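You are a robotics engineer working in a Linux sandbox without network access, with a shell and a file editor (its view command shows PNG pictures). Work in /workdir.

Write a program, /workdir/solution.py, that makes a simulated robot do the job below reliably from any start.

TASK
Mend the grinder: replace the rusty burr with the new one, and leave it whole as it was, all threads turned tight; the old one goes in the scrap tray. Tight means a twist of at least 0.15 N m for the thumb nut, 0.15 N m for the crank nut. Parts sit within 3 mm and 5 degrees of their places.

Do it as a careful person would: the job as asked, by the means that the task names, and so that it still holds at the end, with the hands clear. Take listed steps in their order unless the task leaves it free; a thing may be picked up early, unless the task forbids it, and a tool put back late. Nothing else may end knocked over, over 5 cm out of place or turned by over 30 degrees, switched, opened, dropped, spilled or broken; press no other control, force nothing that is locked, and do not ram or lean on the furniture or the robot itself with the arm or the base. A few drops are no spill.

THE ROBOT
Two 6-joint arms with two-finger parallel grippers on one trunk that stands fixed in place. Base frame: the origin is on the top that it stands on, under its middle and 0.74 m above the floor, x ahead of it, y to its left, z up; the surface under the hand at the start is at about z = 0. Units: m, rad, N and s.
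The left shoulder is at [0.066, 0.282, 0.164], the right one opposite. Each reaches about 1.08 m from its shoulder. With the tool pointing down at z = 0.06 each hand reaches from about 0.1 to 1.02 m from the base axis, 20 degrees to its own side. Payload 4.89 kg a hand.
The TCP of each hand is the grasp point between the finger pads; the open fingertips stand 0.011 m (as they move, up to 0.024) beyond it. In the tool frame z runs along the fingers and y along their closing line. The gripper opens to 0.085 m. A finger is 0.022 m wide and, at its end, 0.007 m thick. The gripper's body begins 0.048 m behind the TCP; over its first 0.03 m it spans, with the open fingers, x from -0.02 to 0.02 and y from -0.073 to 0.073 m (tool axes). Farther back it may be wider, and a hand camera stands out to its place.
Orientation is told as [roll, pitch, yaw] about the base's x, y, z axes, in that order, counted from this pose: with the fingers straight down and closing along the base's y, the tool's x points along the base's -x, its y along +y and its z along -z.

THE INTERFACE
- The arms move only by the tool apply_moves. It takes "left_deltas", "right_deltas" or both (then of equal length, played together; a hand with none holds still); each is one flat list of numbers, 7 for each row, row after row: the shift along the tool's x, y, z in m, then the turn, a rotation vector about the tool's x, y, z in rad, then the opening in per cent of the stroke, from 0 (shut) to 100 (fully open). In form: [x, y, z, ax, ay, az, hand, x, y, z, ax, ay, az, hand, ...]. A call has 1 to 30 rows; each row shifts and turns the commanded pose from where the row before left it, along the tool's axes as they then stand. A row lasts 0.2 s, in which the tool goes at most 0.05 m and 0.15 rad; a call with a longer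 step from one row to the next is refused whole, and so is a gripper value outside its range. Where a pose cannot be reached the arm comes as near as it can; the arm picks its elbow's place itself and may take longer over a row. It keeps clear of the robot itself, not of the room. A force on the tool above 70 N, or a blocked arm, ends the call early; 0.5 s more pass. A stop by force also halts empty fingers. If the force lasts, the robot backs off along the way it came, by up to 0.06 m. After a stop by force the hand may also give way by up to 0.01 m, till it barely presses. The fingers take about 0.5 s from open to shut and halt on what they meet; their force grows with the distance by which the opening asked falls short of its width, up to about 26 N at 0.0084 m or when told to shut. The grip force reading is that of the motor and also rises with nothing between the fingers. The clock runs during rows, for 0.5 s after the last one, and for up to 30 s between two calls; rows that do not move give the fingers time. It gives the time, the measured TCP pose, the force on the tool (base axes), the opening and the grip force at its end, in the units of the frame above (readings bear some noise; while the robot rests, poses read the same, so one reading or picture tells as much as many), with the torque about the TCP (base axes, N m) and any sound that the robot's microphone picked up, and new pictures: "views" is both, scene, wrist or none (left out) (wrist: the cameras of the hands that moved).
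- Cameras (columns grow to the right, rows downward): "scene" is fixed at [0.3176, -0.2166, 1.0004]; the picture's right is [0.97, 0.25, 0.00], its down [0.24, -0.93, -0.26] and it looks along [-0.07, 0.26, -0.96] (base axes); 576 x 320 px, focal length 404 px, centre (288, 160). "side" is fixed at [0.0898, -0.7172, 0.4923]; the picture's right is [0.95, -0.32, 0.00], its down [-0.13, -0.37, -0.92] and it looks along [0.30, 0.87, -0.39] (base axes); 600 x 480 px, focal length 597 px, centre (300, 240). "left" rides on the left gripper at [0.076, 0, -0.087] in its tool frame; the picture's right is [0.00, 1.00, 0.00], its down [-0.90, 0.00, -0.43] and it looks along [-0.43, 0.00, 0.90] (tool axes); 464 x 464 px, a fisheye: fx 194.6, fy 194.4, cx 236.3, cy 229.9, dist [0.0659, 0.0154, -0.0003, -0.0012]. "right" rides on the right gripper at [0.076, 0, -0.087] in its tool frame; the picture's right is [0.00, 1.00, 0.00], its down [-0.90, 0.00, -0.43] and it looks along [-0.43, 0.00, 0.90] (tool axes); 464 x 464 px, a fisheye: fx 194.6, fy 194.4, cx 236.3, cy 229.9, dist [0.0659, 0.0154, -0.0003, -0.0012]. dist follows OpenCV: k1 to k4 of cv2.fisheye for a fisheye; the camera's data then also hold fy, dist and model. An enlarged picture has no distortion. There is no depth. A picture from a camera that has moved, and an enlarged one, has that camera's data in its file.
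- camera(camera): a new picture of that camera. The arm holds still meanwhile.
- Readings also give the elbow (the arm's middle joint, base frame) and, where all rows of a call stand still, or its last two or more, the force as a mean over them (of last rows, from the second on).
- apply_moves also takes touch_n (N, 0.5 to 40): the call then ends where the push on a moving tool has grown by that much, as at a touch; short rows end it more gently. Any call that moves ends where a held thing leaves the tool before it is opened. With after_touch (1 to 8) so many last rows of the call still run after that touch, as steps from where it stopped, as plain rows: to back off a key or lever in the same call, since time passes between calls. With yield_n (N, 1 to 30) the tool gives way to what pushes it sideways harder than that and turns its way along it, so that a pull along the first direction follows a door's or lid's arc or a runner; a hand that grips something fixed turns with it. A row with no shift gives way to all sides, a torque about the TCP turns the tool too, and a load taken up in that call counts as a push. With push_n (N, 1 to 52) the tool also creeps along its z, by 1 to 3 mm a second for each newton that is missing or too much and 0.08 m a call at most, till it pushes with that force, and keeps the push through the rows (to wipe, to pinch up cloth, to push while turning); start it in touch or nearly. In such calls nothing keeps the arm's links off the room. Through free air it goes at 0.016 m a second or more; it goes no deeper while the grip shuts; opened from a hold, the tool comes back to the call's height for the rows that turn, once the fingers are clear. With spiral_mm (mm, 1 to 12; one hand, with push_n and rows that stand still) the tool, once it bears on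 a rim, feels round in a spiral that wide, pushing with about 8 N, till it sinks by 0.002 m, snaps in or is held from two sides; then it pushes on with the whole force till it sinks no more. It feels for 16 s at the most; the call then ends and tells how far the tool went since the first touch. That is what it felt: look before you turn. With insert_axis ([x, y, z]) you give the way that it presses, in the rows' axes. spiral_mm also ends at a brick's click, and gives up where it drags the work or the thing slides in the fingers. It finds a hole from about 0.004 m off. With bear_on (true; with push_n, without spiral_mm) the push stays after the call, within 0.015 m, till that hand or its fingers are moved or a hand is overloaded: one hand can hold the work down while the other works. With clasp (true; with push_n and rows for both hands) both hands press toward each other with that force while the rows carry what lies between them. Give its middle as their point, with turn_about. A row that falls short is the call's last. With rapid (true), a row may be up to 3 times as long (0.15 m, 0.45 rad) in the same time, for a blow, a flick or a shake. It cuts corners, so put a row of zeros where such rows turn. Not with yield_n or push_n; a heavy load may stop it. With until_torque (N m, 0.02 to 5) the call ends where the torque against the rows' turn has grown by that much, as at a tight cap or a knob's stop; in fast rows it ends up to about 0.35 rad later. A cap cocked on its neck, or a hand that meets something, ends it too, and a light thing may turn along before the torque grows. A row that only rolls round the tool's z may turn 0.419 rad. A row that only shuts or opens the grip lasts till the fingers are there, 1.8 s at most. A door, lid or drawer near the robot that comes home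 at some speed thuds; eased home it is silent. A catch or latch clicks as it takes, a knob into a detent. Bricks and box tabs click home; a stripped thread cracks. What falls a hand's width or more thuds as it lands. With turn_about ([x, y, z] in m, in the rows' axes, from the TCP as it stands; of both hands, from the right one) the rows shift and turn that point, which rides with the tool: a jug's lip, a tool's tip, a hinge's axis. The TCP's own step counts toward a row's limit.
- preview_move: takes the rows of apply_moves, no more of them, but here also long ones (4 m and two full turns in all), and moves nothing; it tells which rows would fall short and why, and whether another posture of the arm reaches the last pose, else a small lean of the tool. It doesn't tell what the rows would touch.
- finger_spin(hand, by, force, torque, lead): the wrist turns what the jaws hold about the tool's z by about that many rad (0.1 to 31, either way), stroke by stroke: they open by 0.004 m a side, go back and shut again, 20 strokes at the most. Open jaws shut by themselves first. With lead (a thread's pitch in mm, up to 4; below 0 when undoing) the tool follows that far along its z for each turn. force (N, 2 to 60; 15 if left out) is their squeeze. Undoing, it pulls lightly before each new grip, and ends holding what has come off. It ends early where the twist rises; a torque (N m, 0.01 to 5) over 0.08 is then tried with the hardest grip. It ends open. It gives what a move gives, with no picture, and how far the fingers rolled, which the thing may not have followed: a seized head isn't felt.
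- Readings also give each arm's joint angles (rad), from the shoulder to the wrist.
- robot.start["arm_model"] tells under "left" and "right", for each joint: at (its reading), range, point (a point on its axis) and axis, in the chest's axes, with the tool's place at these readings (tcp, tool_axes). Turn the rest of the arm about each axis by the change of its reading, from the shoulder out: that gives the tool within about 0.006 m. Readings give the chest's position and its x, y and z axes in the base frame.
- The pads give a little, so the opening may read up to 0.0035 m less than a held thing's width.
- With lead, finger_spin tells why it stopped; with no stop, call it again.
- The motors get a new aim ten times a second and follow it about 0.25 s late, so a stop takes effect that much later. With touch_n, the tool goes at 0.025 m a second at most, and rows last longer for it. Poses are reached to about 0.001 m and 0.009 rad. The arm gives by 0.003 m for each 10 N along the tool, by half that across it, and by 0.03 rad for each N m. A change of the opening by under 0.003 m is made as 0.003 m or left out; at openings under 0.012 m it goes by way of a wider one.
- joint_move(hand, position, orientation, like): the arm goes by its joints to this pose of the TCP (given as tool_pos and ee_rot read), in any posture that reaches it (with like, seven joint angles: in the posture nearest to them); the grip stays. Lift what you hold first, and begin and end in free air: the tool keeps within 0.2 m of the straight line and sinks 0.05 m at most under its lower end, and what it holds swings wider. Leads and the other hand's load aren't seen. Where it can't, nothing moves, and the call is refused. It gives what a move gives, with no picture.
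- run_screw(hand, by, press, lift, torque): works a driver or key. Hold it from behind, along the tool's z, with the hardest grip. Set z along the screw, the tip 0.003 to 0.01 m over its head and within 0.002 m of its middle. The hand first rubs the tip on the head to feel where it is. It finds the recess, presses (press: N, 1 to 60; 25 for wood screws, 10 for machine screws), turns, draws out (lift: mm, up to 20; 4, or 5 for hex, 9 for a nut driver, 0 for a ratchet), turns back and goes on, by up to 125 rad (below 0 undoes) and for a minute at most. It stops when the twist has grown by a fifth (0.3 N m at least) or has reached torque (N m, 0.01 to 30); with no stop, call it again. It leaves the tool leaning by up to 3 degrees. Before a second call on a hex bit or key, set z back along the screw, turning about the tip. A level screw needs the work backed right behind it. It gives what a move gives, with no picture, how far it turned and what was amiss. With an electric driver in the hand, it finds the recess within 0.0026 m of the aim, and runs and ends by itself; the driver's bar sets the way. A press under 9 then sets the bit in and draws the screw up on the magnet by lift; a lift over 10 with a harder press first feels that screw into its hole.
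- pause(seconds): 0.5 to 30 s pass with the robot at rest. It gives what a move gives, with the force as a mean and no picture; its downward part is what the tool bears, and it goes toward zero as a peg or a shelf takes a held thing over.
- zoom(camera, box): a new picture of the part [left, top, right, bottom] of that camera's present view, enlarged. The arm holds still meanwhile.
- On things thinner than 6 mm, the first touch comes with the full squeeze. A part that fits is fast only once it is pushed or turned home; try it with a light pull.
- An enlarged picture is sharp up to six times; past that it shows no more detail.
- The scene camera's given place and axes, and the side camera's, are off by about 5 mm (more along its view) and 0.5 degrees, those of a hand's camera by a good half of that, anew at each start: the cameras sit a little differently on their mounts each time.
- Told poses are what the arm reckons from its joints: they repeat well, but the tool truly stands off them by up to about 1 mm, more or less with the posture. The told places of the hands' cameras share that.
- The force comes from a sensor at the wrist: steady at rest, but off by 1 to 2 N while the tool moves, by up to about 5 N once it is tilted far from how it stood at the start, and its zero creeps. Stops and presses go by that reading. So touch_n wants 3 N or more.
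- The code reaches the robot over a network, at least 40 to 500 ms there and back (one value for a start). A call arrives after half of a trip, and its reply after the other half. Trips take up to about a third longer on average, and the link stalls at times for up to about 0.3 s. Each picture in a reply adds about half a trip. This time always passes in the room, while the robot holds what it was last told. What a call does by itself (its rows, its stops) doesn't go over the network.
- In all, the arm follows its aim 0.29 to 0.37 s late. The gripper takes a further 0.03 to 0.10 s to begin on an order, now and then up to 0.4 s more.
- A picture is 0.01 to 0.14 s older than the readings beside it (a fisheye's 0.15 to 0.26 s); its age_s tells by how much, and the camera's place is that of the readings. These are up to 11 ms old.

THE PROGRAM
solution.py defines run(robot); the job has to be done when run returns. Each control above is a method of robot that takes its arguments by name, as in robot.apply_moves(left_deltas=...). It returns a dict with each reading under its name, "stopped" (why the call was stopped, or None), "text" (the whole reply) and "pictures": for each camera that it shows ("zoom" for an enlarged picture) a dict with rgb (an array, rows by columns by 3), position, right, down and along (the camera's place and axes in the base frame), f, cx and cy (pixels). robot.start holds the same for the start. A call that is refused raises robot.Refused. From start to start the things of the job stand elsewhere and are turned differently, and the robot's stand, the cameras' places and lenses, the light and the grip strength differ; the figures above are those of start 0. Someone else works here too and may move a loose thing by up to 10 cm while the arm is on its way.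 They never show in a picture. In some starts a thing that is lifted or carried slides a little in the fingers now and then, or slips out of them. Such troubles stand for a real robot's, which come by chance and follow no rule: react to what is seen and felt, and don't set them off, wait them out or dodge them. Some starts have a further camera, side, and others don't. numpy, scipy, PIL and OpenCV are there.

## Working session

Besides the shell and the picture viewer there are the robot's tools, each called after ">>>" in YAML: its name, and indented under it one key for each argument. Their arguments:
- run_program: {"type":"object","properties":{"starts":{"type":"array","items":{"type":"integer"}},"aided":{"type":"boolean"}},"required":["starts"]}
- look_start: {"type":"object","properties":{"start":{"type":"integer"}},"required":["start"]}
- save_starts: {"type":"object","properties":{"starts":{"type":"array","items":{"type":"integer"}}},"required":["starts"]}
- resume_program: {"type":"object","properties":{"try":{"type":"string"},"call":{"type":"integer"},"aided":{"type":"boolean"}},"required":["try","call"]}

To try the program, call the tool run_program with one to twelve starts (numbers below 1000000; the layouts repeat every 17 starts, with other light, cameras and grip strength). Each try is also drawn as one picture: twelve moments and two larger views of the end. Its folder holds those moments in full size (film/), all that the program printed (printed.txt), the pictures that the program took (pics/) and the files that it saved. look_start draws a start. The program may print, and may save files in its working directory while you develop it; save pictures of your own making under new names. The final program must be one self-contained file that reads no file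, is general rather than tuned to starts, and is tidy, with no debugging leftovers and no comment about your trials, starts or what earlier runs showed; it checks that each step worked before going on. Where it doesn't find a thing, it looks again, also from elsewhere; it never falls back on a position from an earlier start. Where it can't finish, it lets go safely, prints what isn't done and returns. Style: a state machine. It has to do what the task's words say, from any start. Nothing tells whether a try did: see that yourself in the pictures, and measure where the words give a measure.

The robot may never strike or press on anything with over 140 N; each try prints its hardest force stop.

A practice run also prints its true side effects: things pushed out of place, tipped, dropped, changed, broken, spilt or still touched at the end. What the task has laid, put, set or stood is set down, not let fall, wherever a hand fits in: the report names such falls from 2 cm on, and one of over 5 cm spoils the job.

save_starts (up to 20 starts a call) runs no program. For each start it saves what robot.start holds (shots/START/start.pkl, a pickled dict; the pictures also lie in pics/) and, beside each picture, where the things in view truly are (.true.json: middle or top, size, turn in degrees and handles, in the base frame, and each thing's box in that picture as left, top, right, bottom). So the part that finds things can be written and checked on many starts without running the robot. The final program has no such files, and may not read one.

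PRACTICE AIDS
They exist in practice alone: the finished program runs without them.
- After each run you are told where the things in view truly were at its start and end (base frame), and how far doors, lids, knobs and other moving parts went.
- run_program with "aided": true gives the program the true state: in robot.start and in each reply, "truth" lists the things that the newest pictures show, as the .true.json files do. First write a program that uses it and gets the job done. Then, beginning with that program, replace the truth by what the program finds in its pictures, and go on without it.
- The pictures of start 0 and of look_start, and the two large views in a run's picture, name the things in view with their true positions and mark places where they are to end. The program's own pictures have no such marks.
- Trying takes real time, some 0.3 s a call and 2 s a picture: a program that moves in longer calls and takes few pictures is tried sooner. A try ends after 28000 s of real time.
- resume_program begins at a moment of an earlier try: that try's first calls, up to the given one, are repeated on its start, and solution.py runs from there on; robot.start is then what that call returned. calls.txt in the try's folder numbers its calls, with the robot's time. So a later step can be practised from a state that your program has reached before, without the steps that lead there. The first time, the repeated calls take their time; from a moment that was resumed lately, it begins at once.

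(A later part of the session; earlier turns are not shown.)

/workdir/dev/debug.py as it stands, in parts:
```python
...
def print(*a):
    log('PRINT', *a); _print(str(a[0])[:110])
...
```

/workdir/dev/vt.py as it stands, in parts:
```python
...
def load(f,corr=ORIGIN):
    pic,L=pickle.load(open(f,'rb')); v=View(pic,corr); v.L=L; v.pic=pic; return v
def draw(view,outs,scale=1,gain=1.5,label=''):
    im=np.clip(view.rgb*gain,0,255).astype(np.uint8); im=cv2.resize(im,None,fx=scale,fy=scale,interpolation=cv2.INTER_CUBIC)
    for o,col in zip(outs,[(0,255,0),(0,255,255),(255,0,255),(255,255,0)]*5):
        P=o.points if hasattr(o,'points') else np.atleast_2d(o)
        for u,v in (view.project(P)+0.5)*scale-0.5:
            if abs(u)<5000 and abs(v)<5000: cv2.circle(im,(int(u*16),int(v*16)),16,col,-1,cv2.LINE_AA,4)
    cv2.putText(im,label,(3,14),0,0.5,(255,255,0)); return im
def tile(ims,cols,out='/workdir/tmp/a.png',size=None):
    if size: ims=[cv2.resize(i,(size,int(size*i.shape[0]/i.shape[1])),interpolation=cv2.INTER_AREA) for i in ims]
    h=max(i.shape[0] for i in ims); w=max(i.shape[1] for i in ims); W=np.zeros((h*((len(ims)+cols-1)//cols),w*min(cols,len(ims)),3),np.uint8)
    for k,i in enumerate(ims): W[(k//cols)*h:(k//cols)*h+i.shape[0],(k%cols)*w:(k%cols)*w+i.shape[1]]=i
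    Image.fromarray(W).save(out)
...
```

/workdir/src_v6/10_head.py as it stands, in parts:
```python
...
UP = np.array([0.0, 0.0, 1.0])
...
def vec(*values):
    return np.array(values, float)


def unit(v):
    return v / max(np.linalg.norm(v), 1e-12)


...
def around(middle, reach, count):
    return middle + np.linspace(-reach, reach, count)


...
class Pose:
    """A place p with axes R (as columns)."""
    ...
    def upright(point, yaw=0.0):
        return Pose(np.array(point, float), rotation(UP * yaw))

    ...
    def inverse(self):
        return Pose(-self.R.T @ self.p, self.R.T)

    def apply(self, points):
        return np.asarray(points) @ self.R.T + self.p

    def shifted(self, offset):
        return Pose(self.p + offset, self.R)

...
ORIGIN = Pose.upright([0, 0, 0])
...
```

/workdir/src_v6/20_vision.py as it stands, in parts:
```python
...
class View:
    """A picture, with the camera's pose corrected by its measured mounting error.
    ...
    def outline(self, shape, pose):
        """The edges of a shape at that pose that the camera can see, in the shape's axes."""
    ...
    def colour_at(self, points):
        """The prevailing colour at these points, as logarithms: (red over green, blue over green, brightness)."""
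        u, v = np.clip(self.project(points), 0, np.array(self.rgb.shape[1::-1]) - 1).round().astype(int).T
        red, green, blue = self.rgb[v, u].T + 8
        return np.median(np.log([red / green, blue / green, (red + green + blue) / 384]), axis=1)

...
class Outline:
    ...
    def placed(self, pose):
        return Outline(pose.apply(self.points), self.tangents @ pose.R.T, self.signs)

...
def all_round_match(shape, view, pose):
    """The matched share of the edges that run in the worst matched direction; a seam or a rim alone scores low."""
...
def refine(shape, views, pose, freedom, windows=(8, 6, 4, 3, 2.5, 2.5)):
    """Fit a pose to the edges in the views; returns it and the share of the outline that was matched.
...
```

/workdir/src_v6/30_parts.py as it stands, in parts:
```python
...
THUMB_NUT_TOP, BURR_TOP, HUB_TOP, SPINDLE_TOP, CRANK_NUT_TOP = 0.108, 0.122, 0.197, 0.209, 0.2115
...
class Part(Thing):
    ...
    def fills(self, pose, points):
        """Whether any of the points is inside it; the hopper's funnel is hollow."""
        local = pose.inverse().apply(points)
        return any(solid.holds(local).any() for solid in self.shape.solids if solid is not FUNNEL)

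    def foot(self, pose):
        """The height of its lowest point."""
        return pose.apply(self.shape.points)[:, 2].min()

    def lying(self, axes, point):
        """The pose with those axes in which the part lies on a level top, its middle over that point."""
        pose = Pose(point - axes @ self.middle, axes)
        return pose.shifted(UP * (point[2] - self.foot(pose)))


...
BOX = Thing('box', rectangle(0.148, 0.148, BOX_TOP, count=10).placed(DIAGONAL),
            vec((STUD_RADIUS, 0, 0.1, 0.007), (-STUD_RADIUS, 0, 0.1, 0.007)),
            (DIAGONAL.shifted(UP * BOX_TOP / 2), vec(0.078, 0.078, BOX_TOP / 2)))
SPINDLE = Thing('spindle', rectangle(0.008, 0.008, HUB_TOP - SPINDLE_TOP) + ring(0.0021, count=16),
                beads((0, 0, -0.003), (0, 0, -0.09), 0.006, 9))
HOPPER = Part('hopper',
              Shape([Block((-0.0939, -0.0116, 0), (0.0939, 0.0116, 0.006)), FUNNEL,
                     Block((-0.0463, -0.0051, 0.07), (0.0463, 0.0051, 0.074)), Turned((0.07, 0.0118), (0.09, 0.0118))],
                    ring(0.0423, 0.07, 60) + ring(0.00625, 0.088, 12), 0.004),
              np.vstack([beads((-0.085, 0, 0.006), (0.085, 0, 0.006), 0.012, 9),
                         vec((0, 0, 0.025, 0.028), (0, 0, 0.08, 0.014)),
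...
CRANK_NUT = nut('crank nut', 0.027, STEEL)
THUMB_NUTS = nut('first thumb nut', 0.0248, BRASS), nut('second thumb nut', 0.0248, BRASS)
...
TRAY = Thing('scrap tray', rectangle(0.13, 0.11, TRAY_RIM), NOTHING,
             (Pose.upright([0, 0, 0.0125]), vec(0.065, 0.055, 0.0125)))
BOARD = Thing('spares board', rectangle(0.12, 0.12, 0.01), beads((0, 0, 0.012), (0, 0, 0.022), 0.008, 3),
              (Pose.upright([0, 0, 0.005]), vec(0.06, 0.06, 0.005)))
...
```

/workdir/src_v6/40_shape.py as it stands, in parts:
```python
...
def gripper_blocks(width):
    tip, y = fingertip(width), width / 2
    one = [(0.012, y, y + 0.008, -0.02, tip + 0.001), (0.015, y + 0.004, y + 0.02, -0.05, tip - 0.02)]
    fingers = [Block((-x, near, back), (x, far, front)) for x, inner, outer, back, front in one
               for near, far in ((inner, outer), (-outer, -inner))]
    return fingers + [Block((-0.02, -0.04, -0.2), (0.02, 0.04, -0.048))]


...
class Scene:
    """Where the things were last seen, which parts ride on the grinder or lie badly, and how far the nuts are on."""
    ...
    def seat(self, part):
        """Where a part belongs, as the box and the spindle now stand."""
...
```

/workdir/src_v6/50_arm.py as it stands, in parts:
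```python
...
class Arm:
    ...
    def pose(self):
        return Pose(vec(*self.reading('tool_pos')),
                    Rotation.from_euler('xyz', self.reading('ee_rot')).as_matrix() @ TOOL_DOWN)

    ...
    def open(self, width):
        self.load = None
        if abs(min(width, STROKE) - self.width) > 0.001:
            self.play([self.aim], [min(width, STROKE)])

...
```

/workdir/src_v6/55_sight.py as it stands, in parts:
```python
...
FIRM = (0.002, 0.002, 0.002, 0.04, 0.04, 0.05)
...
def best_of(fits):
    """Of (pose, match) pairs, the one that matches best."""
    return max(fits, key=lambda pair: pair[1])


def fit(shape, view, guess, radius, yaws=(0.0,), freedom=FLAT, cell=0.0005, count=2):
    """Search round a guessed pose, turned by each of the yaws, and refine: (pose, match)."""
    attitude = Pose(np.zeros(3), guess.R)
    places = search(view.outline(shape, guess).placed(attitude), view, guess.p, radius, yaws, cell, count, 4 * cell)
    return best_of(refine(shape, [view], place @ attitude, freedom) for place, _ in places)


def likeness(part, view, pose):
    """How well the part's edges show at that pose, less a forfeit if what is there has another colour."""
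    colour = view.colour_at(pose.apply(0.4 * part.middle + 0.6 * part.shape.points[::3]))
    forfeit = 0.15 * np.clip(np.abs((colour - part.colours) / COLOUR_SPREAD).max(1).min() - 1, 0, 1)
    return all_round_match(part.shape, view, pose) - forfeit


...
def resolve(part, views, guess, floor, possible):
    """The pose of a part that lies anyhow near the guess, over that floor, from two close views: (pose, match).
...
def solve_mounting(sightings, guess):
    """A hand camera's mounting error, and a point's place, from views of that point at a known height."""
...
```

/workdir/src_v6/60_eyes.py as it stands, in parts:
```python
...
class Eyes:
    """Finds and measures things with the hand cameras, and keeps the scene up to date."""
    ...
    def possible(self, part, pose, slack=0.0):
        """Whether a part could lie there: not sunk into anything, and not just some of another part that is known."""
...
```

View /workdir/runs/038_start307/film.png

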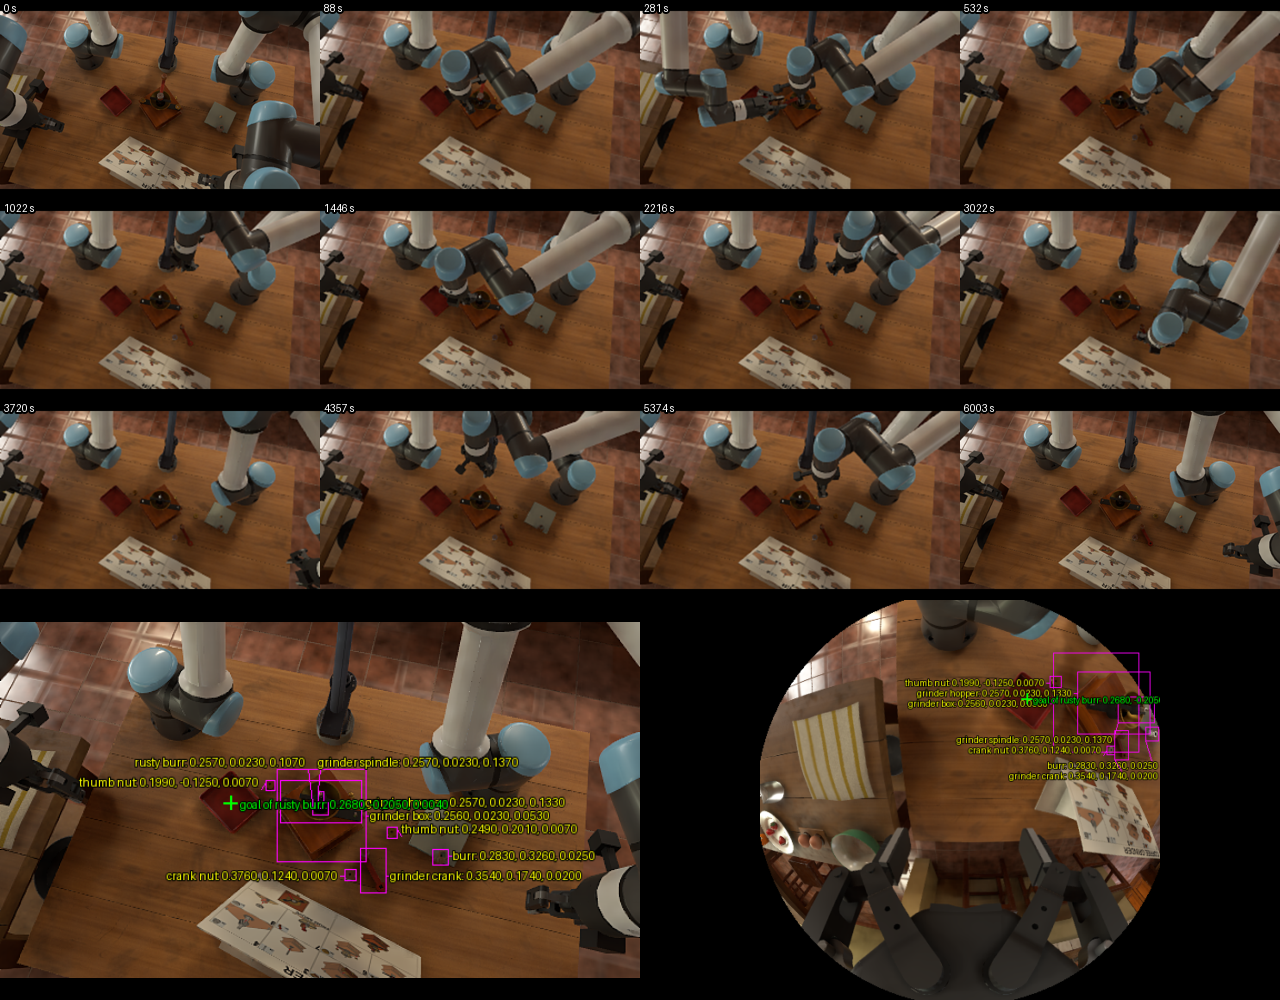

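View /workdir/runs/038_start318/film.png

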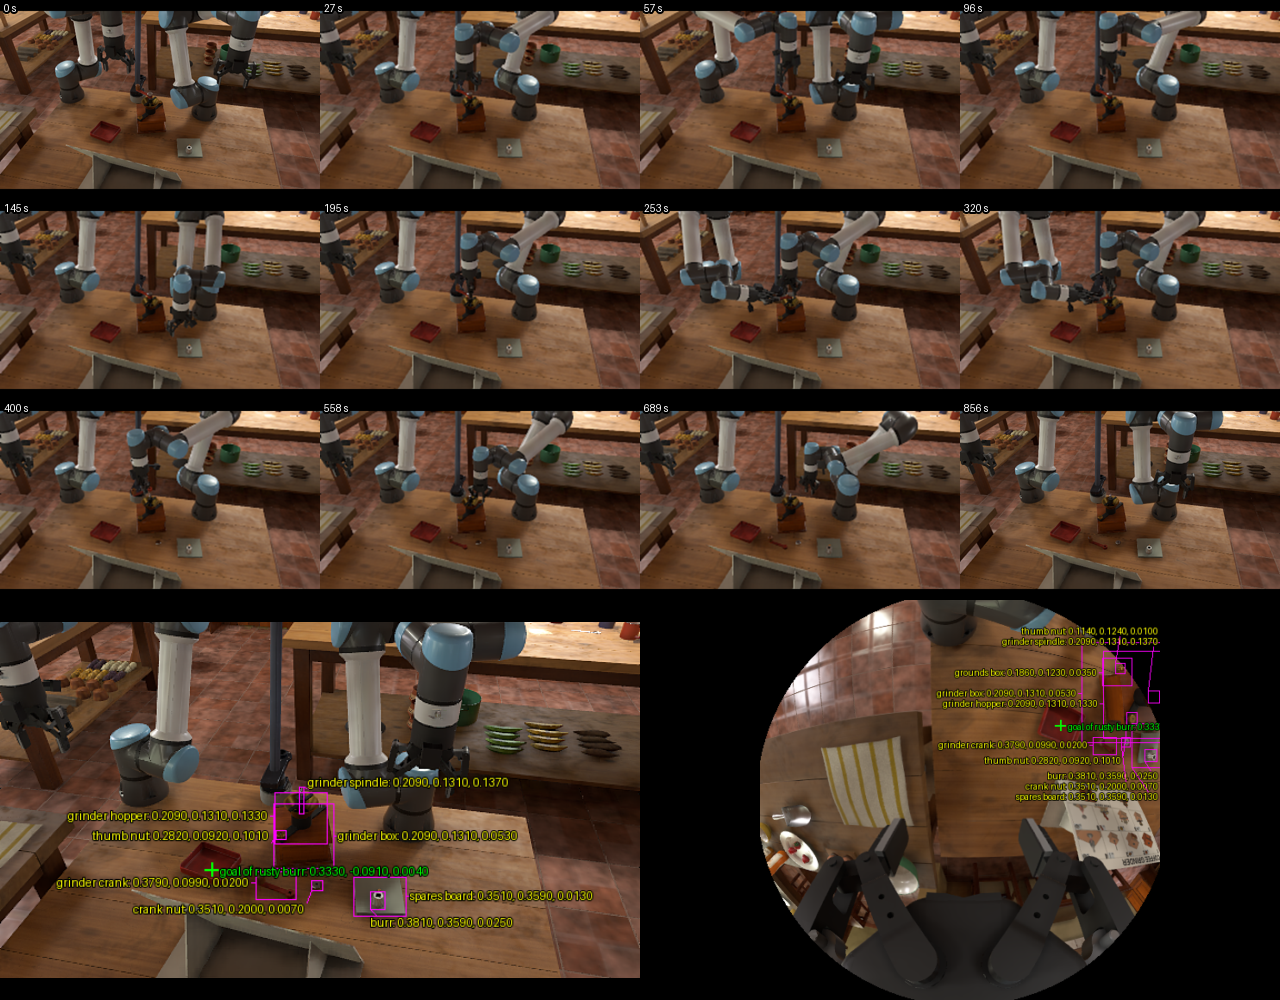

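```bash
cd /workdir && cat runs/038_start307/pics/014_zoom.json; echo; ls runs/038_start307/pics | grep png | sed 's/.png//' | sort -n | head -90 | tr '\n' ' '; echo;  ls runs/038_start318/pics | grep png | sed 's/.png//' | sort -n | tr '\n' ' '; head -6 dev/vt.py; cat src/40_shape.py; sed -n 1,64p src/50_arm.py
```

```text
{"position": [0.2642, 0.0249, 0.3781], "right": [0.0002, 1.0, -0.0015], "down": [0.9027, 0.0004, 0.4303], "along": [0.4303, -0.0014, -0.9027], "f": 443.3, "cx": 232.9, "cy": 488.7, "age_s": 0.192}
000_left 000_right 000_scene 000_side 005_right 010_left 014_zoom 017_zoom 023_zoom 026_zoom 030_zoom 033_zoom 037_zoom 041_zoom 044_zoom 050_zoom 053_zoom 057_zoom 060_zoom 064_zoom 068_zoom 071_zoom 075_zoom 078_zoom 082_zoom 085_zoom 089_zoom 092_zoom 096_zoom 099_zoom 105_zoom 130_zoom 133_zoom 146_zoom 193_zoom 204_zoom 208_zoom 212_zoom 232_zoom 244_zoom 248_zoom 252_zoom 348_zoom 361_zoom 365_zoom 369_zoom 462_zoom 474_zoom 478_zoom 483_zoom 506_zoom 509_zoom 512_zoom 516_zoom 519_zoom 522_zoom 525_zoom 528_zoom 532_zoom 535_zoom 538_zoom 541_zoom 544_zoom 547_zoom 552_zoom 555_zoom 559_zoom 562_zoom 566_zoom 569_zoom 572_zoom 575_zoom 578_zoom 582_zoom 586_zoom 590_zoom 594_zoom 597_zoom 601_zoom 604_zoom 609_zoom 612_zoom 615_zoom 618_zoom 622_zoom 625_zoom 629_zoom 632_zoom 636_zoom 639_zoom 
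000_left 000_right 000_scene 000_side 005_right 010_left 014_zoom 017_zoom 024_zoom 028_zoom 032_zoom 036_zoom 039_zoom 043_zoom 047_zoom 053_zoom 056_zoom 060_zoom 063_zoom 067_zoom 071_zoom 074_zoom 078_zoom 081_zoom 085_zoom 088_zoom 092_zoom 095_zoom 099_zoom 102_zoom 108_zoom 133_zoom 136_zoom 149_zoom 201_zoom 214_zoom 217_zoom 222_zoom 239_zoom 250_zoom 254_zoom 258_zoom 354_zoom 357_zoom 361_zoom 364_zoom 368_zoom 371_zoom 375_zoom 378_zoom 383_zoom 386_zoom 389_zoom 395_zoom 398_zoom 401_zoom 405_zoom 408_zoom 411_zoom 416_zoom 419_zoom 422_zoom 426_zoom 429_zoom 432_zoom 437_zoom 440_zoom 443_zoom 447_zoom 450_zoom 453_zoom 457_zoom 460_zoom 463_zoom import pickle,glob,sys,json,os
for f in sorted(glob.glob('/workdir/src/*.py')): exec(compile(open(f).read(),f,'exec'))
from PIL import Image, ImageDraw
np.set_printoptions(precision=4,suppress=True,linewidth=160)
def load(f,corr=ORIGIN):
    pic,L=pickle.load(open(f,'rb')); v=View(pic,corr); v.L=L; v.pic=pic; return v


# ---------------------------------------------------------------- the room that things and arms take

ARM_BASES = {'left': vec(0.06, 0.42, 0.164), 'right': vec(0.06, -0.42, 0.164)}
UPPER_ARM, FOREARM, WRIST_OFFSET, WRIST_LINK, HAND_LENGTH = 0.425, 0.392, 0.133, 0.1, 0.242
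STROKE, ROLL_LIMIT = 0.085, 3.0
BERTH = 0.12
TABLE_RIGHT, TABLE_FAR, CHAIR_TOP = -0.45, 0.74, 0.13
POLE = beads((0, 0, 0.02), (0, 0, 0.62), 0.055, 11)
FIXTURES = np.vstack([POLE] + [beads(at_height(base, 0.02), base, 0.072, 4) for base in ARM_BASES.values()])


def gap(spheres, others):
    """The least distance between two sets of spheres; either may be a run of sets."""
    a, b = spheres[..., :, None, :], others[..., None, :, :]
    return float((np.linalg.norm(a[..., :3] - b[..., :3], axis=-1) - a[..., 3] - b[..., 3]).min(initial=1.0))


def gap_to_chairs(spheres):
    """Chair backs stand up beyond the table's right and far edges."""
    x, y, z, radius = np.moveaxis(spheres, -1, 0)
    inside = np.maximum(np.minimum(TABLE_FAR - x, y - TABLE_RIGHT), 0)
    return float((np.hypot(inside, np.maximum(z - CHAIR_TOP, 0)) - radius).min())


def placed(spheres, pose):
    return np.column_stack([pose.apply(spheres[:, :3]), spheres[:, 3]])


def fingertip(width):
    """How far the fingers reach beyond the TCP."""
    return 0.024 - 0.013 * (width / STROKE) ** 2


def gripper_blocks(width):
    tip, y = fingertip(width), width / 2
    one = [(0.012, y, y + 0.008, -0.02, tip + 0.001), (0.015, y + 0.004, y + 0.02, -0.05, tip - 0.02)]
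    fingers = [Block((-x, near, back), (x, far, front)) for x, inner, outer, back, front in one
               for near, far in ((inner, outer), (-outer, -inner))]
    return fingers + [Block((-0.02, -0.04, -0.2), (0.02, 0.04, -0.048))]


def lowest_fingertip(tool, width):
    corners = [(x, y, fingertip(width)) for x in (-0.011, 0.011) for y in (-width / 2 - 0.007, width / 2 + 0.007)]
    return tool.apply(corners)[:, 2].min()


def finger_spheres(width):
    tip, y = fingertip(width), width / 2
    one = vec((0.008, y + 0.0035, tip - 0.003, 0.0036), (-0.008, y + 0.0035, tip - 0.003, 0.0036),
              (0.0055, y + 0.004, tip - 0.008, 0.006), (-0.0055, y + 0.004, tip - 0.008, 0.006),
              (0, y + 0.006, tip - 0.022, 0.011), (0, y + 0.016, tip - 0.044, 0.016),
              (0, y + 0.02, tip - 0.064, 0.02))
    return np.vstack([one, one * [1, -1, 1, 1]])


HAND_SPHERES = vec((0, 0.025, -0.066, 0.024), (0, -0.025, -0.066, 0.024), (0, 0, -0.105, 0.04),
                   (0, 0, -0.145, 0.042), (0.082, 0, -0.098, 0.02), (0.055, 0, -0.125, 0.018),
                   (-0.042, 0, -0.085, 0.017), (-0.042, 0, -0.11, 0.017))


class Posture:
    """How an arm stands, elbow up, for each of a run of tool poses."""

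    def __init__(self, side, poses):
        self.places, self.axes = np.array([pose.p for pose in poses]), np.array([pose.R for pose in poses])
        base, outward = ARM_BASES[side], 1 if side == 'left' else -1
        fingers = self.axes[:, :, 2]
        wrist = self.places - HAND_LENGTH * fingers
        x, y, _ = (wrist - base).T
        self.azimuth = np.arctan2(y, x) + outward * np.arcsin(np.minimum(WRIST_OFFSET / np.hypot(x, y), 1))
        ahead = np.column_stack([np.cos(self.azimuth), np.sin(self.azimuth), np.zeros(len(poses))])
        across = np.cross(UP, ahead)
        link = np.cross(fingers, across)
        square = np.linalg.norm(link, axis=1)
        link /= square[:, None]
        knuckle = wrist - WRIST_LINK * link
        out, up = ((knuckle - base) * ahead).sum(1), knuckle[:, 2] - base[2]
        elbow = np.arccos(np.clip((out ** 2 + up ** 2 - UPPER_ARM ** 2 - FOREARM ** 2)
                                  / (2 * UPPER_ARM * FOREARM), -1, 1))
        lift = np.arctan2(out, up) - np.arctan2(FOREARM * np.sin(elbow), UPPER_ARM + FOREARM * np.cos(elbow))
        nod = lift + elbow + np.arctan2(link[:, 2], (link * ahead).sum(1))
        self.roll = np.unwrap(np.arctan2(-(link * self.axes[:, :, 1]).sum(1), -(link * self.axes[:, :, 0]).sum(1)))
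        self.slack = float(np.min([ROLL_LIMIT - np.abs(self.roll), 2.8 - elbow, elbow - 0.3, lift + 1.5, 1.8 - lift,
                                   nod + 1.0, 4.6 - nod, 2.8 - np.abs(self.azimuth), square - 0.4,
                                   10 * (np.hypot(x, y) - WRIST_OFFSET - 0.03)]))
        inward = -outward * across
        joint = base + UPPER_ARM * (np.sin(lift)[:, None] * ahead + np.cos(lift)[:, None] * UP)
        self.upper = np.hstack([self.bar(base + 0.145 * inward, joint + 0.145 * inward, 0.058, 7),
                                self.bar(base + 0.08 * inward, base + 0.145 * inward, 0.066, 2)])
        self.fore = self.bar(joint, knuckle - WRIST_OFFSET * inward, 0.046, 8)
        self.wrist = np.hstack([self.bar(knuckle - 0.065 * inward, knuckle - 0.015 * link, 0.045, 2),
                                self.bar(wrist - 0.02 * fingers, wrist + 0.055 * fingers, 0.045, 3)])

    @staticmethod
    def bar(a, b, radius, count):
        centres = np.linspace(a, b, count, axis=1)
        return np.concatenate([centres, np.full((*centres.shape[:2], 1), radius)], axis=-1)

    def carried(self, spheres):
        """Spheres given in the tool's axes, at each pose."""
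        centres = self.places[:, None] + spheres[:, :3] @ self.axes.transpose(0, 2, 1)
        return np.concatenate([centres, np.broadcast_to(spheres[:, 3:], (*centres.shape[:2], 1))], axis=-1)


class Scene:
    """Where the things were last seen, which parts ride on the grinder or lie badly, and how far the nuts are on."""

    def __init__(self):
        self.poses = {}
        self.mounted = {SPINDLE, OLD_BURR, HOPPER, CRANK, *NUTS}
        self.fallen = set()
        self.turns = dict.fromkeys(NUTS, THREAD_TURNS)

    def move_box(self, pose):
        change = pose @ self.poses[BOX].inverse()
        for thing in (self.mounted | {BOX}) & set(self.poses):
            self.poses[thing] = change @ self.poses[thing]

    def seat(self, part):
        """Where a part belongs, as the box and the spindle now stand."""
        box, spindle = self.poses[BOX], self.poses[SPINDLE]
        if part is HOPPER:
            return box.shifted(UP * BOX_TOP)
        if part in THUMB_NUTS:
            side = Pose.upright(UP * THUMB_NUT_TOP, math.pi * THUMB_NUTS.index(part))
            return box @ side @ Pose.upright((STUD_RADIUS, 0, 0))
        height = {CRANK_NUT: CRANK_NUT_TOP, CRANK: HUB_TOP}.get(part, BURR_TOP)
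        return Pose.upright(at_height(spindle.p, height), spindle.yaw)

    def entry(self, part):
        """How far above its seat a part comes clear of the spindle or of its stud."""
        top = STUD_TOP if part in THUMB_NUTS else SPINDLE_TOP
        return top - self.seat(part).p[2] - part.shape.points[:, 2].min()

    def hangs(self, part, pose):
        """Whether a part at that pose is on the spindle or on its stud."""
        offset = pose.p - self.seat(part).p
        return (pose.tilt < 0.45 and math.hypot(*offset[:2]) < (0.015 if part is HOPPER else 0.006)
                and -0.008 < offset[2] < self.entry(part) + 0.003)

    def seated(self, part):
        """Whether a part is home; a crank droops till its nut is on."""
        pose, seat = self.poses[part], self.seat(part)
        rise = PITCH * (THREAD_TURNS - self.turns[part]) if part in NUTS else 0.0
        return (abs(pose.p[2] - seat.p[2] - rise) < 0.004 and flat_distance(pose.p, seat.p) < 0.004
                and pose.tilt < (0.21 if part is CRANK else 0.09))

    def over(self, thing, point, margin=0.0):
        """Whether the point lies over the thing's block."""
        middle, half = thing.block
        return bool((np.abs((self.poses[thing] @ middle).inverse().apply(point)) < half + margin)[:2].all())

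    def floor(self, point):
        """The height of the level top under a point."""
        tops = ((BOX, BOX_TOP), (BOARD, BOARD_TOP), (TRAY, TRAY_FLOOR))
        return next((top for thing, top in tops if self.over(thing, point, -0.008)), 0.0)

    def in_tray_wall(self, point):
        return point[2] < TRAY_RIM and self.over(TRAY, point, 0.004) and not self.over(TRAY, point, -0.007)

    def spheres(self, thing):
        return placed(thing.spheres, self.poses[thing]) if thing in self.poses else NOTHING

    def neighbours(self, part):
        """The loose parts that lie near a part, the nearest first."""
        loose = {NEW_BURR, HOPPER, CRANK, *NUTS} - self.mounted - {part}
        gaps = {other: gap(self.spheres(part), self.spheres(other)) for other in loose}
        return sorted((other for other in loose if gaps[other] < BERTH), key=gaps.get)

    def room(self, spheres, ignore=()):
        """The least distance from the spheres to a thing."""
        things = [thing for thing in self.poses if thing not in ignore]
        least = gap(spheres, np.vstack([NOTHING] + [self.spheres(thing) for thing in things]))
        for thing in things:
            if thing.block:
                middle, half = thing.block
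                beyond = np.abs((self.poses[thing] @ middle).inverse().apply(spheres[..., :3])) - half
                distance = np.linalg.norm(np.maximum(beyond, 0), axis=-1) + np.minimum(beyond.max(-1), 0)
                least = min(least, float((distance - spheres[..., 3]).min(initial=1.0)))
        return least


# ---------------------------------------------------------------- an arm, its gripper and its camera

ROWS_PER_CALL = 30
ROUTE_MARGIN = 0.015
WORK_CENTRE = vec(0.34, 0, 0)
HOMES = {'left': tool_pose((0.42, 0.42, 0.40), 0), 'right': tool_pose((0.42, -0.38, 0.40), 0)}


class Link:
    """The robot, and its newest readings."""

    def __init__(self, robot):
        self.robot = robot
        self.readings = dict(robot.start)

    def call(self, control, **arguments):
        try:
            reply = getattr(self.robot, control)(**arguments)
        except self.robot.Refused as refusal:
            raise Trouble(f'{control} was refused: {refusal}')
        self.readings.update(reply)
        return reply


class Arm:
    def __init__(self, link, scene, side):
        self.link, self.scene, self.side = link, scene, side
        self.other = None
        self.aim = self.pose
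        self.station = HOMES[side]
        self.width = min(self.reading('opening'), STROKE)
        self.load, self.hold, self.span = None, None, 0.0
        self.refused = []
        self.lens = View(link.readings['pictures'][side])
        self.mount = self.pose.inverse() @ self.lens.told
        self.correction = ORIGIN
        self.table_tone = None
        self.at_rest = True

    # readings

    def reading(self, name):
        return self.link.readings[f'{self.side}_{name}']

    @property
    def pose(self):
        return Pose(vec(*self.reading('tool_pos')),
                    Rotation.from_euler('xyz', self.reading('ee_rot')).as_matrix() @ TOOL_DOWN)

    def rest(self):
        if not self.at_rest:
            self.link.call('pause', seconds=0.5)
            self.at_rest = True

    def force(self):
        self.rest()
        return vec(*self.reading('wrist_force'))

    def twist(self):
        self.rest()
        return self.reading('torque')[2]
```

```bash
cd /workdir && cat > dev/plain.py <<'EOF'
exec(open('/workdir/dev/vt.py').read())
MOUNT=Pose(vec(.076,0,-.087),Rotation.from_matrix(np.column_stack([(0,1,0),(-.903,0,-.43),(-.43,0,.903)])).as_matrix())
def nums(d): return sorted(int(os.path.basename(f).split('_')[0]) for f in glob.glob(d+'/pics/*_zoom.png'))
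def PV(d,n,corr=ORIGIN,opening=.04):
    f='%s/pics/%03d_zoom'%(d,n); pic=json.load(open(f+'.json')); pic['rgb']=np.array(Image.open(f+'.png').convert('RGB'))
    told=View(pic).told; return View(pic,corr,told@MOUNT.inverse(),gripper_blocks(opening))
def corrections(d,nut_xy):
    N=nums(d)[2:16]; out=[]; nut_pose=Pose.upright(vec(*nut_xy,CRANK_NUT_TOP))
    for ns in (N[:7],N[7:]):
        S=[]
        for n in ns:
            view=PV(d,n,opening=.085); ray=unit(nut_pose.p-view.pose.p)
            seen,match=best_of(fit(CRANK_NUT.shape,view,nut_pose.shifted(depth*ray),0.015,freedom=(0.003,0.003,0.004,0,0,0),count=1) for depth in around(0,0.012,5))
            if match>.45: S.append((view.told,view.pose.inverse().apply(seen.p)))
        out.append(solve_mounting(S,nut_pose.p)[0])
    return dict(right=out[0],left=out[1])
def scene_of(box,tray,board,leaf,mounted):
    s=Scene(); U=lambda t,dy=0: Pose.upright(vec(t[0],t[1],0),math.radians(t[2]+dy))
    s.poses.update({BOX:U(box,45),TRAY:U(tray),BOARD:U(board)}); s.poses[SPINDLE]=s.poses[BOX].shifted(UP*SPINDLE_TOP)
    s.mounted.intersection_update({SPINDLE,*mounted})
    for p in mounted: s.poses[p]=s.seat(p)
    return s
EOF
cat > dev/t37.py <<'EOF'
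exec(open('/workdir/dev/plain.py').read())
d='runs/038_start307'; C=corrections(d,(.256,.024)); part=HOPPER
s=scene_of((.256,.023,-132+180),(.268,-.205,-122),(.3,.33,0),None,[OLD_BURR]); E=Eyes(s,[]); seat=s.seat(part); ims=[]
for n in (506,509,512,516,519,522,525,528):
    v=PV(d,n,C['left']); p,m=refine(part.shape,[v],seat,FIRM); print(n,v.pose.p,'%.2f %.2f %.2f'%(m,all_round_match(part.shape,v,p),likeness(part,v,p)),E.possible(part,p,.007),v.colour_at(p.apply(0.4 * part.middle + 0.6 * part.shape.points[::3])))
    ims.append(draw(v,[v.outline(part.shape,p).placed(p)],label=str(n)))
tile(ims,4,size=330)
print(OLD_BURR.fills(s.poses[OLD_BURR],seat.apply(part.core)[None]))
EOF
OMP_NUM_THREADS=1 python3 dev/t37.py
```

```text
506 [0.256  0.0189 0.3787] 0.77 0.77 0.77 False [ 0.2642 -0.2513 -1.418 ]
509 [0.2561 0.0189 0.3885] 0.80 0.79 0.79 False [ 0.2498 -0.2402 -1.3555]
512 [0.2643 0.0885 0.3888] 0.75 0.73 0.73 False [ 0.2097 -0.1942 -1.3015]
516 [0.2571 0.0195 0.3811] 0.82 0.81 0.81 False [ 0.2522 -0.2369 -1.3355]
519 [0.2664 0.05   0.3798] 0.74 0.72 0.72 False [ 0.1957 -0.1955 -1.2144]
522 [0.2637 0.1196 0.379 ] 0.70 0.69 0.69 False [ 0.1992 -0.1924 -1.3555]
525 [ 0.2495 -0.0096  0.3876] 0.71 0.67 0.67 False [ 0.2007 -0.1978 -1.2967]
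528 [0.261 0.059 0.387] 0.80 0.80 0.80 False [ 0.2007 -0.2007 -1.2639]
True
```

```bash
cd /workdir && cat > dev/t38.py <<'EOF'
exec(open('/workdir/dev/plain.py').read())
d='runs/038_start318'; C=corrections(d,(.210,.129)); part=THUMB_NUTS[0]
s=scene_of((.209,.131,-73+180),(.333,-.091,-104),(.351,.359,-80),None,[OLD_BURR,HOPPER,THUMB_NUTS[1]]); E=Eyes(s,[]); ims=[]
g=part.lying(np.eye(3),vec(.114,.124,0))
for a,b in ((361,364),(368,371),(375,378),(386,389),(460,463)):
    V=[PV(d,n,C['left']) for n in (a,b)]
    p,m=resolve(part,V,g,0.0,partial(E.possible,part)); print(a,m,p.apply(part.middle),p.axis,math.degrees(p.tilt),part.foot(p))
    ims+=[draw(v,[v.outline(part.shape,p).placed(p)] if k else [],label=str(a),gain=2.2) for k,v in enumerate(V)]
pickle.dump((p.p,p.R),open('tmp/n318.pkl','wb'))
tile([draw(PV(d,357,C['left']),[],gain=2.2),draw(PV(d,354,C['left']),[],gain=2.2)]+ims[4:],4,size=330)
EOF
OMP_NUM_THREADS=1 python3 dev/t38.py; cat src/63_grasps.py; cat dev/mc.py
```

```text
361 0.32940929815583436 [0.1283 0.1385 0.0135] [ 0.9764 -0.2159 -0.0047] 90.26915813791904 0.001097179705613651
368 0.7628099220069938 [0.1136 0.1241 0.0095] [-0.5612  0.278   0.7796] 38.77684603371286 -0.00038160353519561645
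375 0.7322553275989828 [0.1137 0.1238 0.0096] [-0.5619  0.2829  0.7773] 38.982435383516325 -0.00021436860367993367
386 0.8416648396833339 [0.1136 0.124  0.0101] [-0.5645  0.2841  0.775 ] 39.19226214626015 0.0002423838604103893
460 0.8944122881987101 [0.1138 0.1239 0.0096] [-0.5593  0.2836  0.7789] 38.83831261899014 -0.00024505382752799086


# ---------------------------------------------------------------- grasps: poses of the tool in a part's axes

FINGER_PLAY = 0.014
BURR_LEAN = 0.87
GRIP_HEIGHTS = {CRANK_NUT: 0.011, THUMB_NUTS[0]: 0.0155, THUMB_NUTS[1]: 0.0155}


def on_nut(nut_, pose, yaw):
    """The tool's pose on an upright nut."""
    return tool_pose(pose.p + UP * GRIP_HEIGHTS[nut_], yaw)


def usual_grasps(part):
    """The grasps with which a part goes on and comes off.

    At a burr the hand leans, camera on top, so that the spindle passes between the camera and the fingers.
    """
    if part in NUTS:
        return [on_nut(part, ORIGIN, yaw) for yaw in turns(TURN, 12)]
    if part in BURRS:
        return [tool_pose((0, 0, -0.013), yaw, BURR_LEAN).backed(0.012) for yaw in turns(TURN, 24)]
    if part is HOPPER:
        return [tool_pose((0, 0, 0.096), yaw) for yaw in (0, math.pi)]
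    return [tool_pose((0.028, 0, 0.01), 0)]


def clear_of_part(part, grasp, span):
    """Whether the hand can come in to that grasp, and shut, without meeting the rest of the part."""
    points = grasp.inverse().apply(part.shape.points)
    coming = np.vstack([points + UP * back for back in np.arange(0, 0.04, 0.008)])
    return not (any(block.holds(points).any() for block in gripper_blocks(span + 0.002))
                or any(block.holds(coming).any() for block in gripper_blocks(span + FINGER_PLAY - 0.002))
                or gap(HAND_SPHERES, np.column_stack([points, np.zeros(len(points))])) < 0.003)


def handle_grasp(part, pose, goal, axes):
    """With the tool's axes given: the grasp that covers most of the part's handle, and how much of it.

    The hand stays off the ground both where the part lies (pose) and where it is to stand (goal).
    """
    x, lower, upper, span = part.handle
    handle, tip = pose.apply(np.linspace((x, 0, lower), (x, 0, upper), 5)), fingertip(span)
    ground, options = part.foot(pose), []
    for across, depth in itertools.product(around(0, 0.008, 9), (0, 0.001, 0.002, 0.004, 0.006, 0.009, 0.013, 0.018)):
        tool = Pose(handle.mean(0) + axes @ vec(across, 0, depth - tip), axes)
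        grasp = pose.inverse() @ tool
        overhang = -lowest_fingertip(goal @ grasp, span)
        if lowest_fingertip(tool, span) > ground + 0.001 and overhang < 0.004:
            on_pad = tool.inverse().apply(handle)
            inset = np.minimum(0.011 - np.abs(on_pad[:, 0]), tip - on_pad[:, 2])
            options.append((grasp, min(float(np.clip(inset / 0.005, 0, 1).mean()), 0.4 if overhang > 0.002 else 1.0)))
    options.sort(key=lambda option: -option[1])
    for grasp, cover in options[:12]:
        body = min((placed(HAND_SPHERES, place @ grasp) @ vec(0, 0, 1, -1)).min() for place in (pose, goal))
        if body > 0 and clear_of_part(part, grasp, span):
            return grasp, cover
    return None, 0.0


def resting_tilts(part):
    return 0.0, math.acos(part.rests[1][2, 2]), math.acos(part.rests[-1][2, 2])


def nearest_rest(part, pose):
    """The part's axes when it is tipped from that pose to the nearest way of lying."""
    tilt = min(resting_tilts(part), key=lambda rest: abs(rest - pose.tilt))
    return swing(pose.axis, heading(bearing(pose.axis)) * math.sin(tilt) + UP * math.cos(tilt)) @ pose.R


def onward_grasps(part, axes):
    """The best grasps by which a part that lies with those axes is brought nearer to standing."""
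    pose = part.lying(axes, np.zeros(3))
    ways = (righting_grasps(part, pose, tilt) for tilt in resting_tilts(part) if tilt < pose.tilt - 0.3)
    return [grasp for grasp, _ in next(filter(None, ways), [])[:8]]


def righting_grasps(part, pose, tilt):
    """Grasps by which the part can be tipped about the fingers' closing line to lie at that tilt.

    Returns (grasp, the part's new axes), the best first.
    """
    lean = bearing(pose.axis)
    found = []
    for yaw in lean + turns(TURN, 2 if math.sin(pose.tilt) > 0.15 else 12):
        toward = heading(lean if math.sin(pose.tilt) > 0.15 else yaw)
        for side in (1, -1) if tilt and pose.tilt > 2.9 else (1,):
            axes = swing(pose.axis, side * toward * math.sin(tilt) + UP * math.cos(tilt)) @ pose.R
            if tilt and part in (CRANK, HOPPER) and abs(axes[2, 0]) > 0.2:
                continue
            goal = part.lying(axes, np.zeros(3))
            for pitch in around(0, 1.3, 21):
                tool = tool_axes(yaw, pitch)
                slant = max(abs(pitch), math.acos(np.clip(-(axes @ pose.R.T @ tool)[2, 2], -1, 1)))
                grasp, cover = handle_grasp(part, pose, goal, tool) if slant < 1.35 else (None, 0.0)
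                if cover > 0.3:
                    found.append((cover - 0.5 * slant, grasp, axes))
    return [option[1:] for option in sorted(found, key=lambda option: -option[0])]


def pinch_grasps(part, pose, pinch):
    """Grasps at one of the part's pinches, by which it can be carried as it lies: (grasp, its new axes)."""
    x, z, axis, span = pinch
    across = pose.R[:, axis]
    if abs(across[2]) > 0.5:
        return []
    down, grasps = unit(across * across[2] - UP), []
    for pitch, side in itertools.product(sorted(around(0, 0.9, 7), key=abs), (1, -1)):
        closing, fingers = side * across, rotation(across * pitch) @ down
        place = pose.apply((x, 0, z)) - fingers * (fingertip(span) - 0.007)
        grasps.append(pose.inverse() @ Pose(place, np.column_stack([np.cross(closing, fingers), closing, fingers])))
    return [(grasp, nearest_rest(part, pose)) for grasp in grasps if clear_of_part(part, grasp, span)]


def all_grasps(part, pose):
    """The kinds of grasp for a loose part, the most useful first: (span, list of (grasp, its new axes))."""
    if pose.tilt < 0.1 and part not in BURRS:
        yield part.width, [(grasp, nearest_rest(part, pose)) for grasp in usual_grasps(part)]
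    for tilt in resting_tilts(part):
        yield part.handle[-1], righting_grasps(part, pose, tilt)
    for pinch in part.pinches:
        yield pinch[-1], pinch_grasps(part, pose, pinch)
"""Monte Carlo of drops in the dry run: usage mc.py seed count [part] [v]; stops once the part is back in order"""
import sys; A=sys.argv; sys.argv=['x']; exec(open('/workdir/dev/dry.py').read().split("if __name__")[0])
import io,contextlib
PARTS=[CRANK_NUT,CRANK,THUMB_NUTS[0],THUMB_NUTS[1],HOPPER,OLD_BURR,NEW_BURR]
def trial(seed,verbose=False):
    rng=np.random.default_rng(seed); s=int(rng.integers(17)); part=PARTS[rng.integers(7)] if len(A)<4 or A[3]=='v' else PARTS[int(A[3])]; nth=0 if part in BURRS else int(rng.integers(2))
    job=make(s); st=dict(n=0,info=None,log=[]); sd,ins=job.hands.set_down,job.hands.insert; rb=job.link.robot
    def free(pose):
        pts=pose.apply(part.shape.points)[::3]; pts=np.column_stack([pts,np.zeros(len(pts))])
        return job.scene.room(pts,[part])>-.0005 and gap(pts,FIXTURES)>-.005
    def drop(arm,to):
        if arm.load is not part: return
        st['n']+=1
        if st['n']==nth+2 and not st['info']: return
        if st['n']!=nth+1: st['done']=st['info'] and job.state not in (State.STAND_UP,State.MAKE_ROOM); return
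        mid=job.poses[part].p+(to.p-job.poses[part].p)*rng.random()**2
        for _ in range(200):
            xy=at_height(mid+rng.normal(0,.06,3),0); k=rng.integers(len(part.rests)); onbox=job.scene.over(BOX,xy,-.02)
            pose=part.lying(rotation(UP*rng.uniform(0,TURN))@part.rests[k],at_height(xy,BOX_TOP*onbox))
            if free(pose): break
        if not onbox and rng.random()<.5:
            d=heading(rng.uniform(0,TURN))*.003
            for _ in range(40 if part in NUTS else 20):
                if free(pose.shifted(d)) and pose.p[0]>.03: pose=pose.shifted(d)
        job.true[part]=pose; st['info']='%s %d at %s tilt %.0f'%(part.name[-9:],nth,pose.apply(part.middle).round(3),math.degrees(pose.tilt)); arm.load=None
        raise Trouble('dropped')
    job.hands.set_down=lambda arm,pose:(drop(arm,pose),sd(arm,pose))[1]
    job.hands.insert=lambda arm,seat,e:(drop(arm,seat),ins(arm,seat,e))[1]
    out=io.StringIO(); t=time.time()
    def until(job):
        if job.state in (State.STAND_UP,State.MAKE_ROOM): st['log'].append(job.state.name[0])
        return st.get('done') or len(job.troubles)>4
    with contextlib.redirect_stdout(sys.stdout if verbose else out):
        try: go(job,until,verbose=verbose)
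        except Exception: print(traceback.format_exc())
    L=out.getvalue().split('\n'); ok='The grinder is mended.' in L or st.get('done')
    print(seed,'L%d'%s,'OK ' if ok else 'BAD',st['info'],''.join(st['log']),'tr',len(job.troubles),'%.0fs'%(time.time()-t),'' if ok and len(job.troubles)<2 else list(dict.fromkeys(l[:70] for l in L[1:] if l and 'Not done' not in l))[:3] if 'Traceback' not in out.getvalue() else L[-6:],flush=True)
    return job
if __name__=='__main__':
    for seed in (map(int,A[1].split(',')) if ',' in A[1] else range(int(A[1]),int(A[1])+int(A[2]))): trial(seed,A[-1]=='v')
```

View /workdir/tmp/a.png

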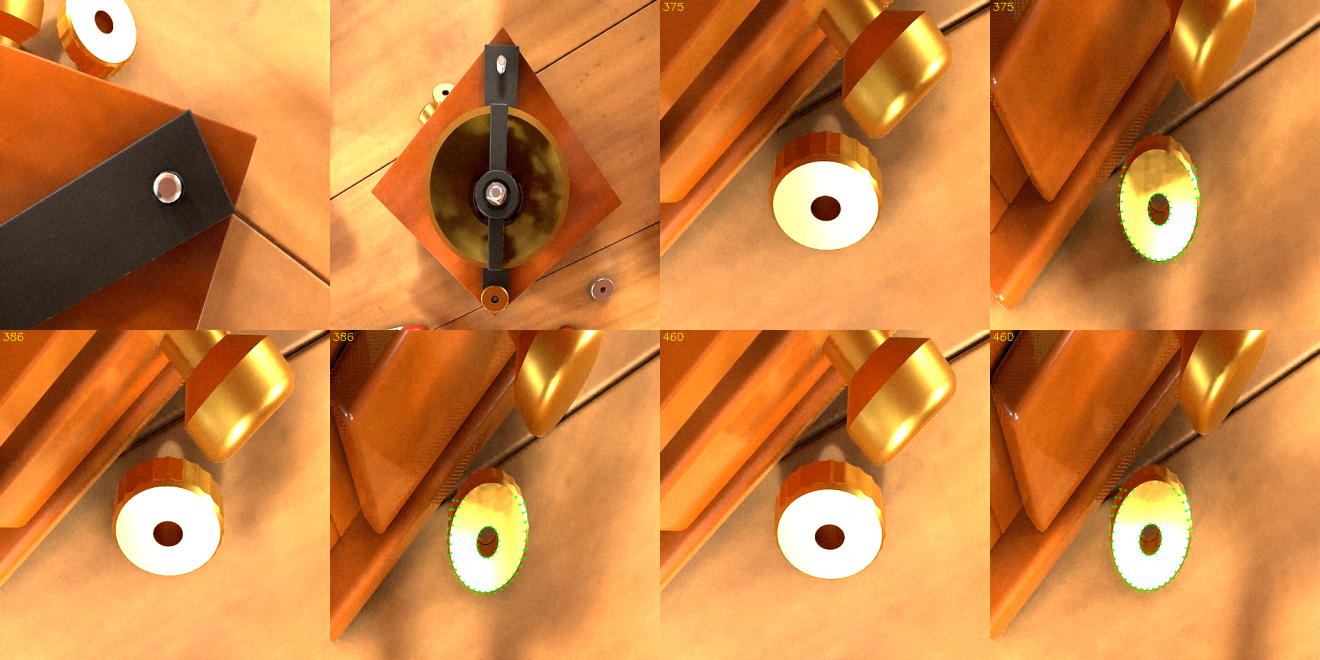

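```bash
cd /workdir && cat > dev/sheet.py <<'EOF'
import sys; A=sys.argv
exec(open('/workdir/dev/plain.py').read())
d=A[1]; N=[n for n in nums(d) if int(A[2])<=n<=int(A[3])][::int(A[4]) if len(A)>4 else 1]
print(len(N)); tile([cv2.putText(cv2.resize(draw(PV(d,n),[]),(150,150),interpolation=cv2.INTER_AREA),str(n),(2,12),0,.45,(255,255,0)) for n in N],10)
EOF
for s in 319 311 314 309; do echo $s; python3 - <<EOF
import glob,os
N=sorted(int(os.path.basename(f).split('_')[0]) for f in glob.glob('runs/038_start$s/pics/*_zoom.png'))
runs=[[N[0]]]
for a,b in zip(N,N[1:]):
    (runs[-1].append(b) if b-a<9 else runs.append([b]))
print(' '.join('%d-%d(%d)'%(r[0],r[-1],len(r)) for r in runs if len(r)>4))
EOF
done; python3 dev/sheet.py runs/038_start319 190 520 1
```

```text
319
14-104(25) 231-458(66) 467-496(10) 507-623(36) 634-987(109) 998-1233(72) 1263-1277(5) 1570-1587(6) 1617-1658(13) 2163-2176(5) 2389-2402(5)
311
14-109(25) 350-376(8) 575-593(6) 658-706(15) 1191-1211(6) 1244-1259(5) 1475-1488(5)
314
14-99(24) 763-778(5) 808-826(6) 2065-2078(5) 2219-2240(6) 2452-2465(5)
309
14-109(25) 567-585(6) 1150-1197(15) 1409-1422(5)
84
```

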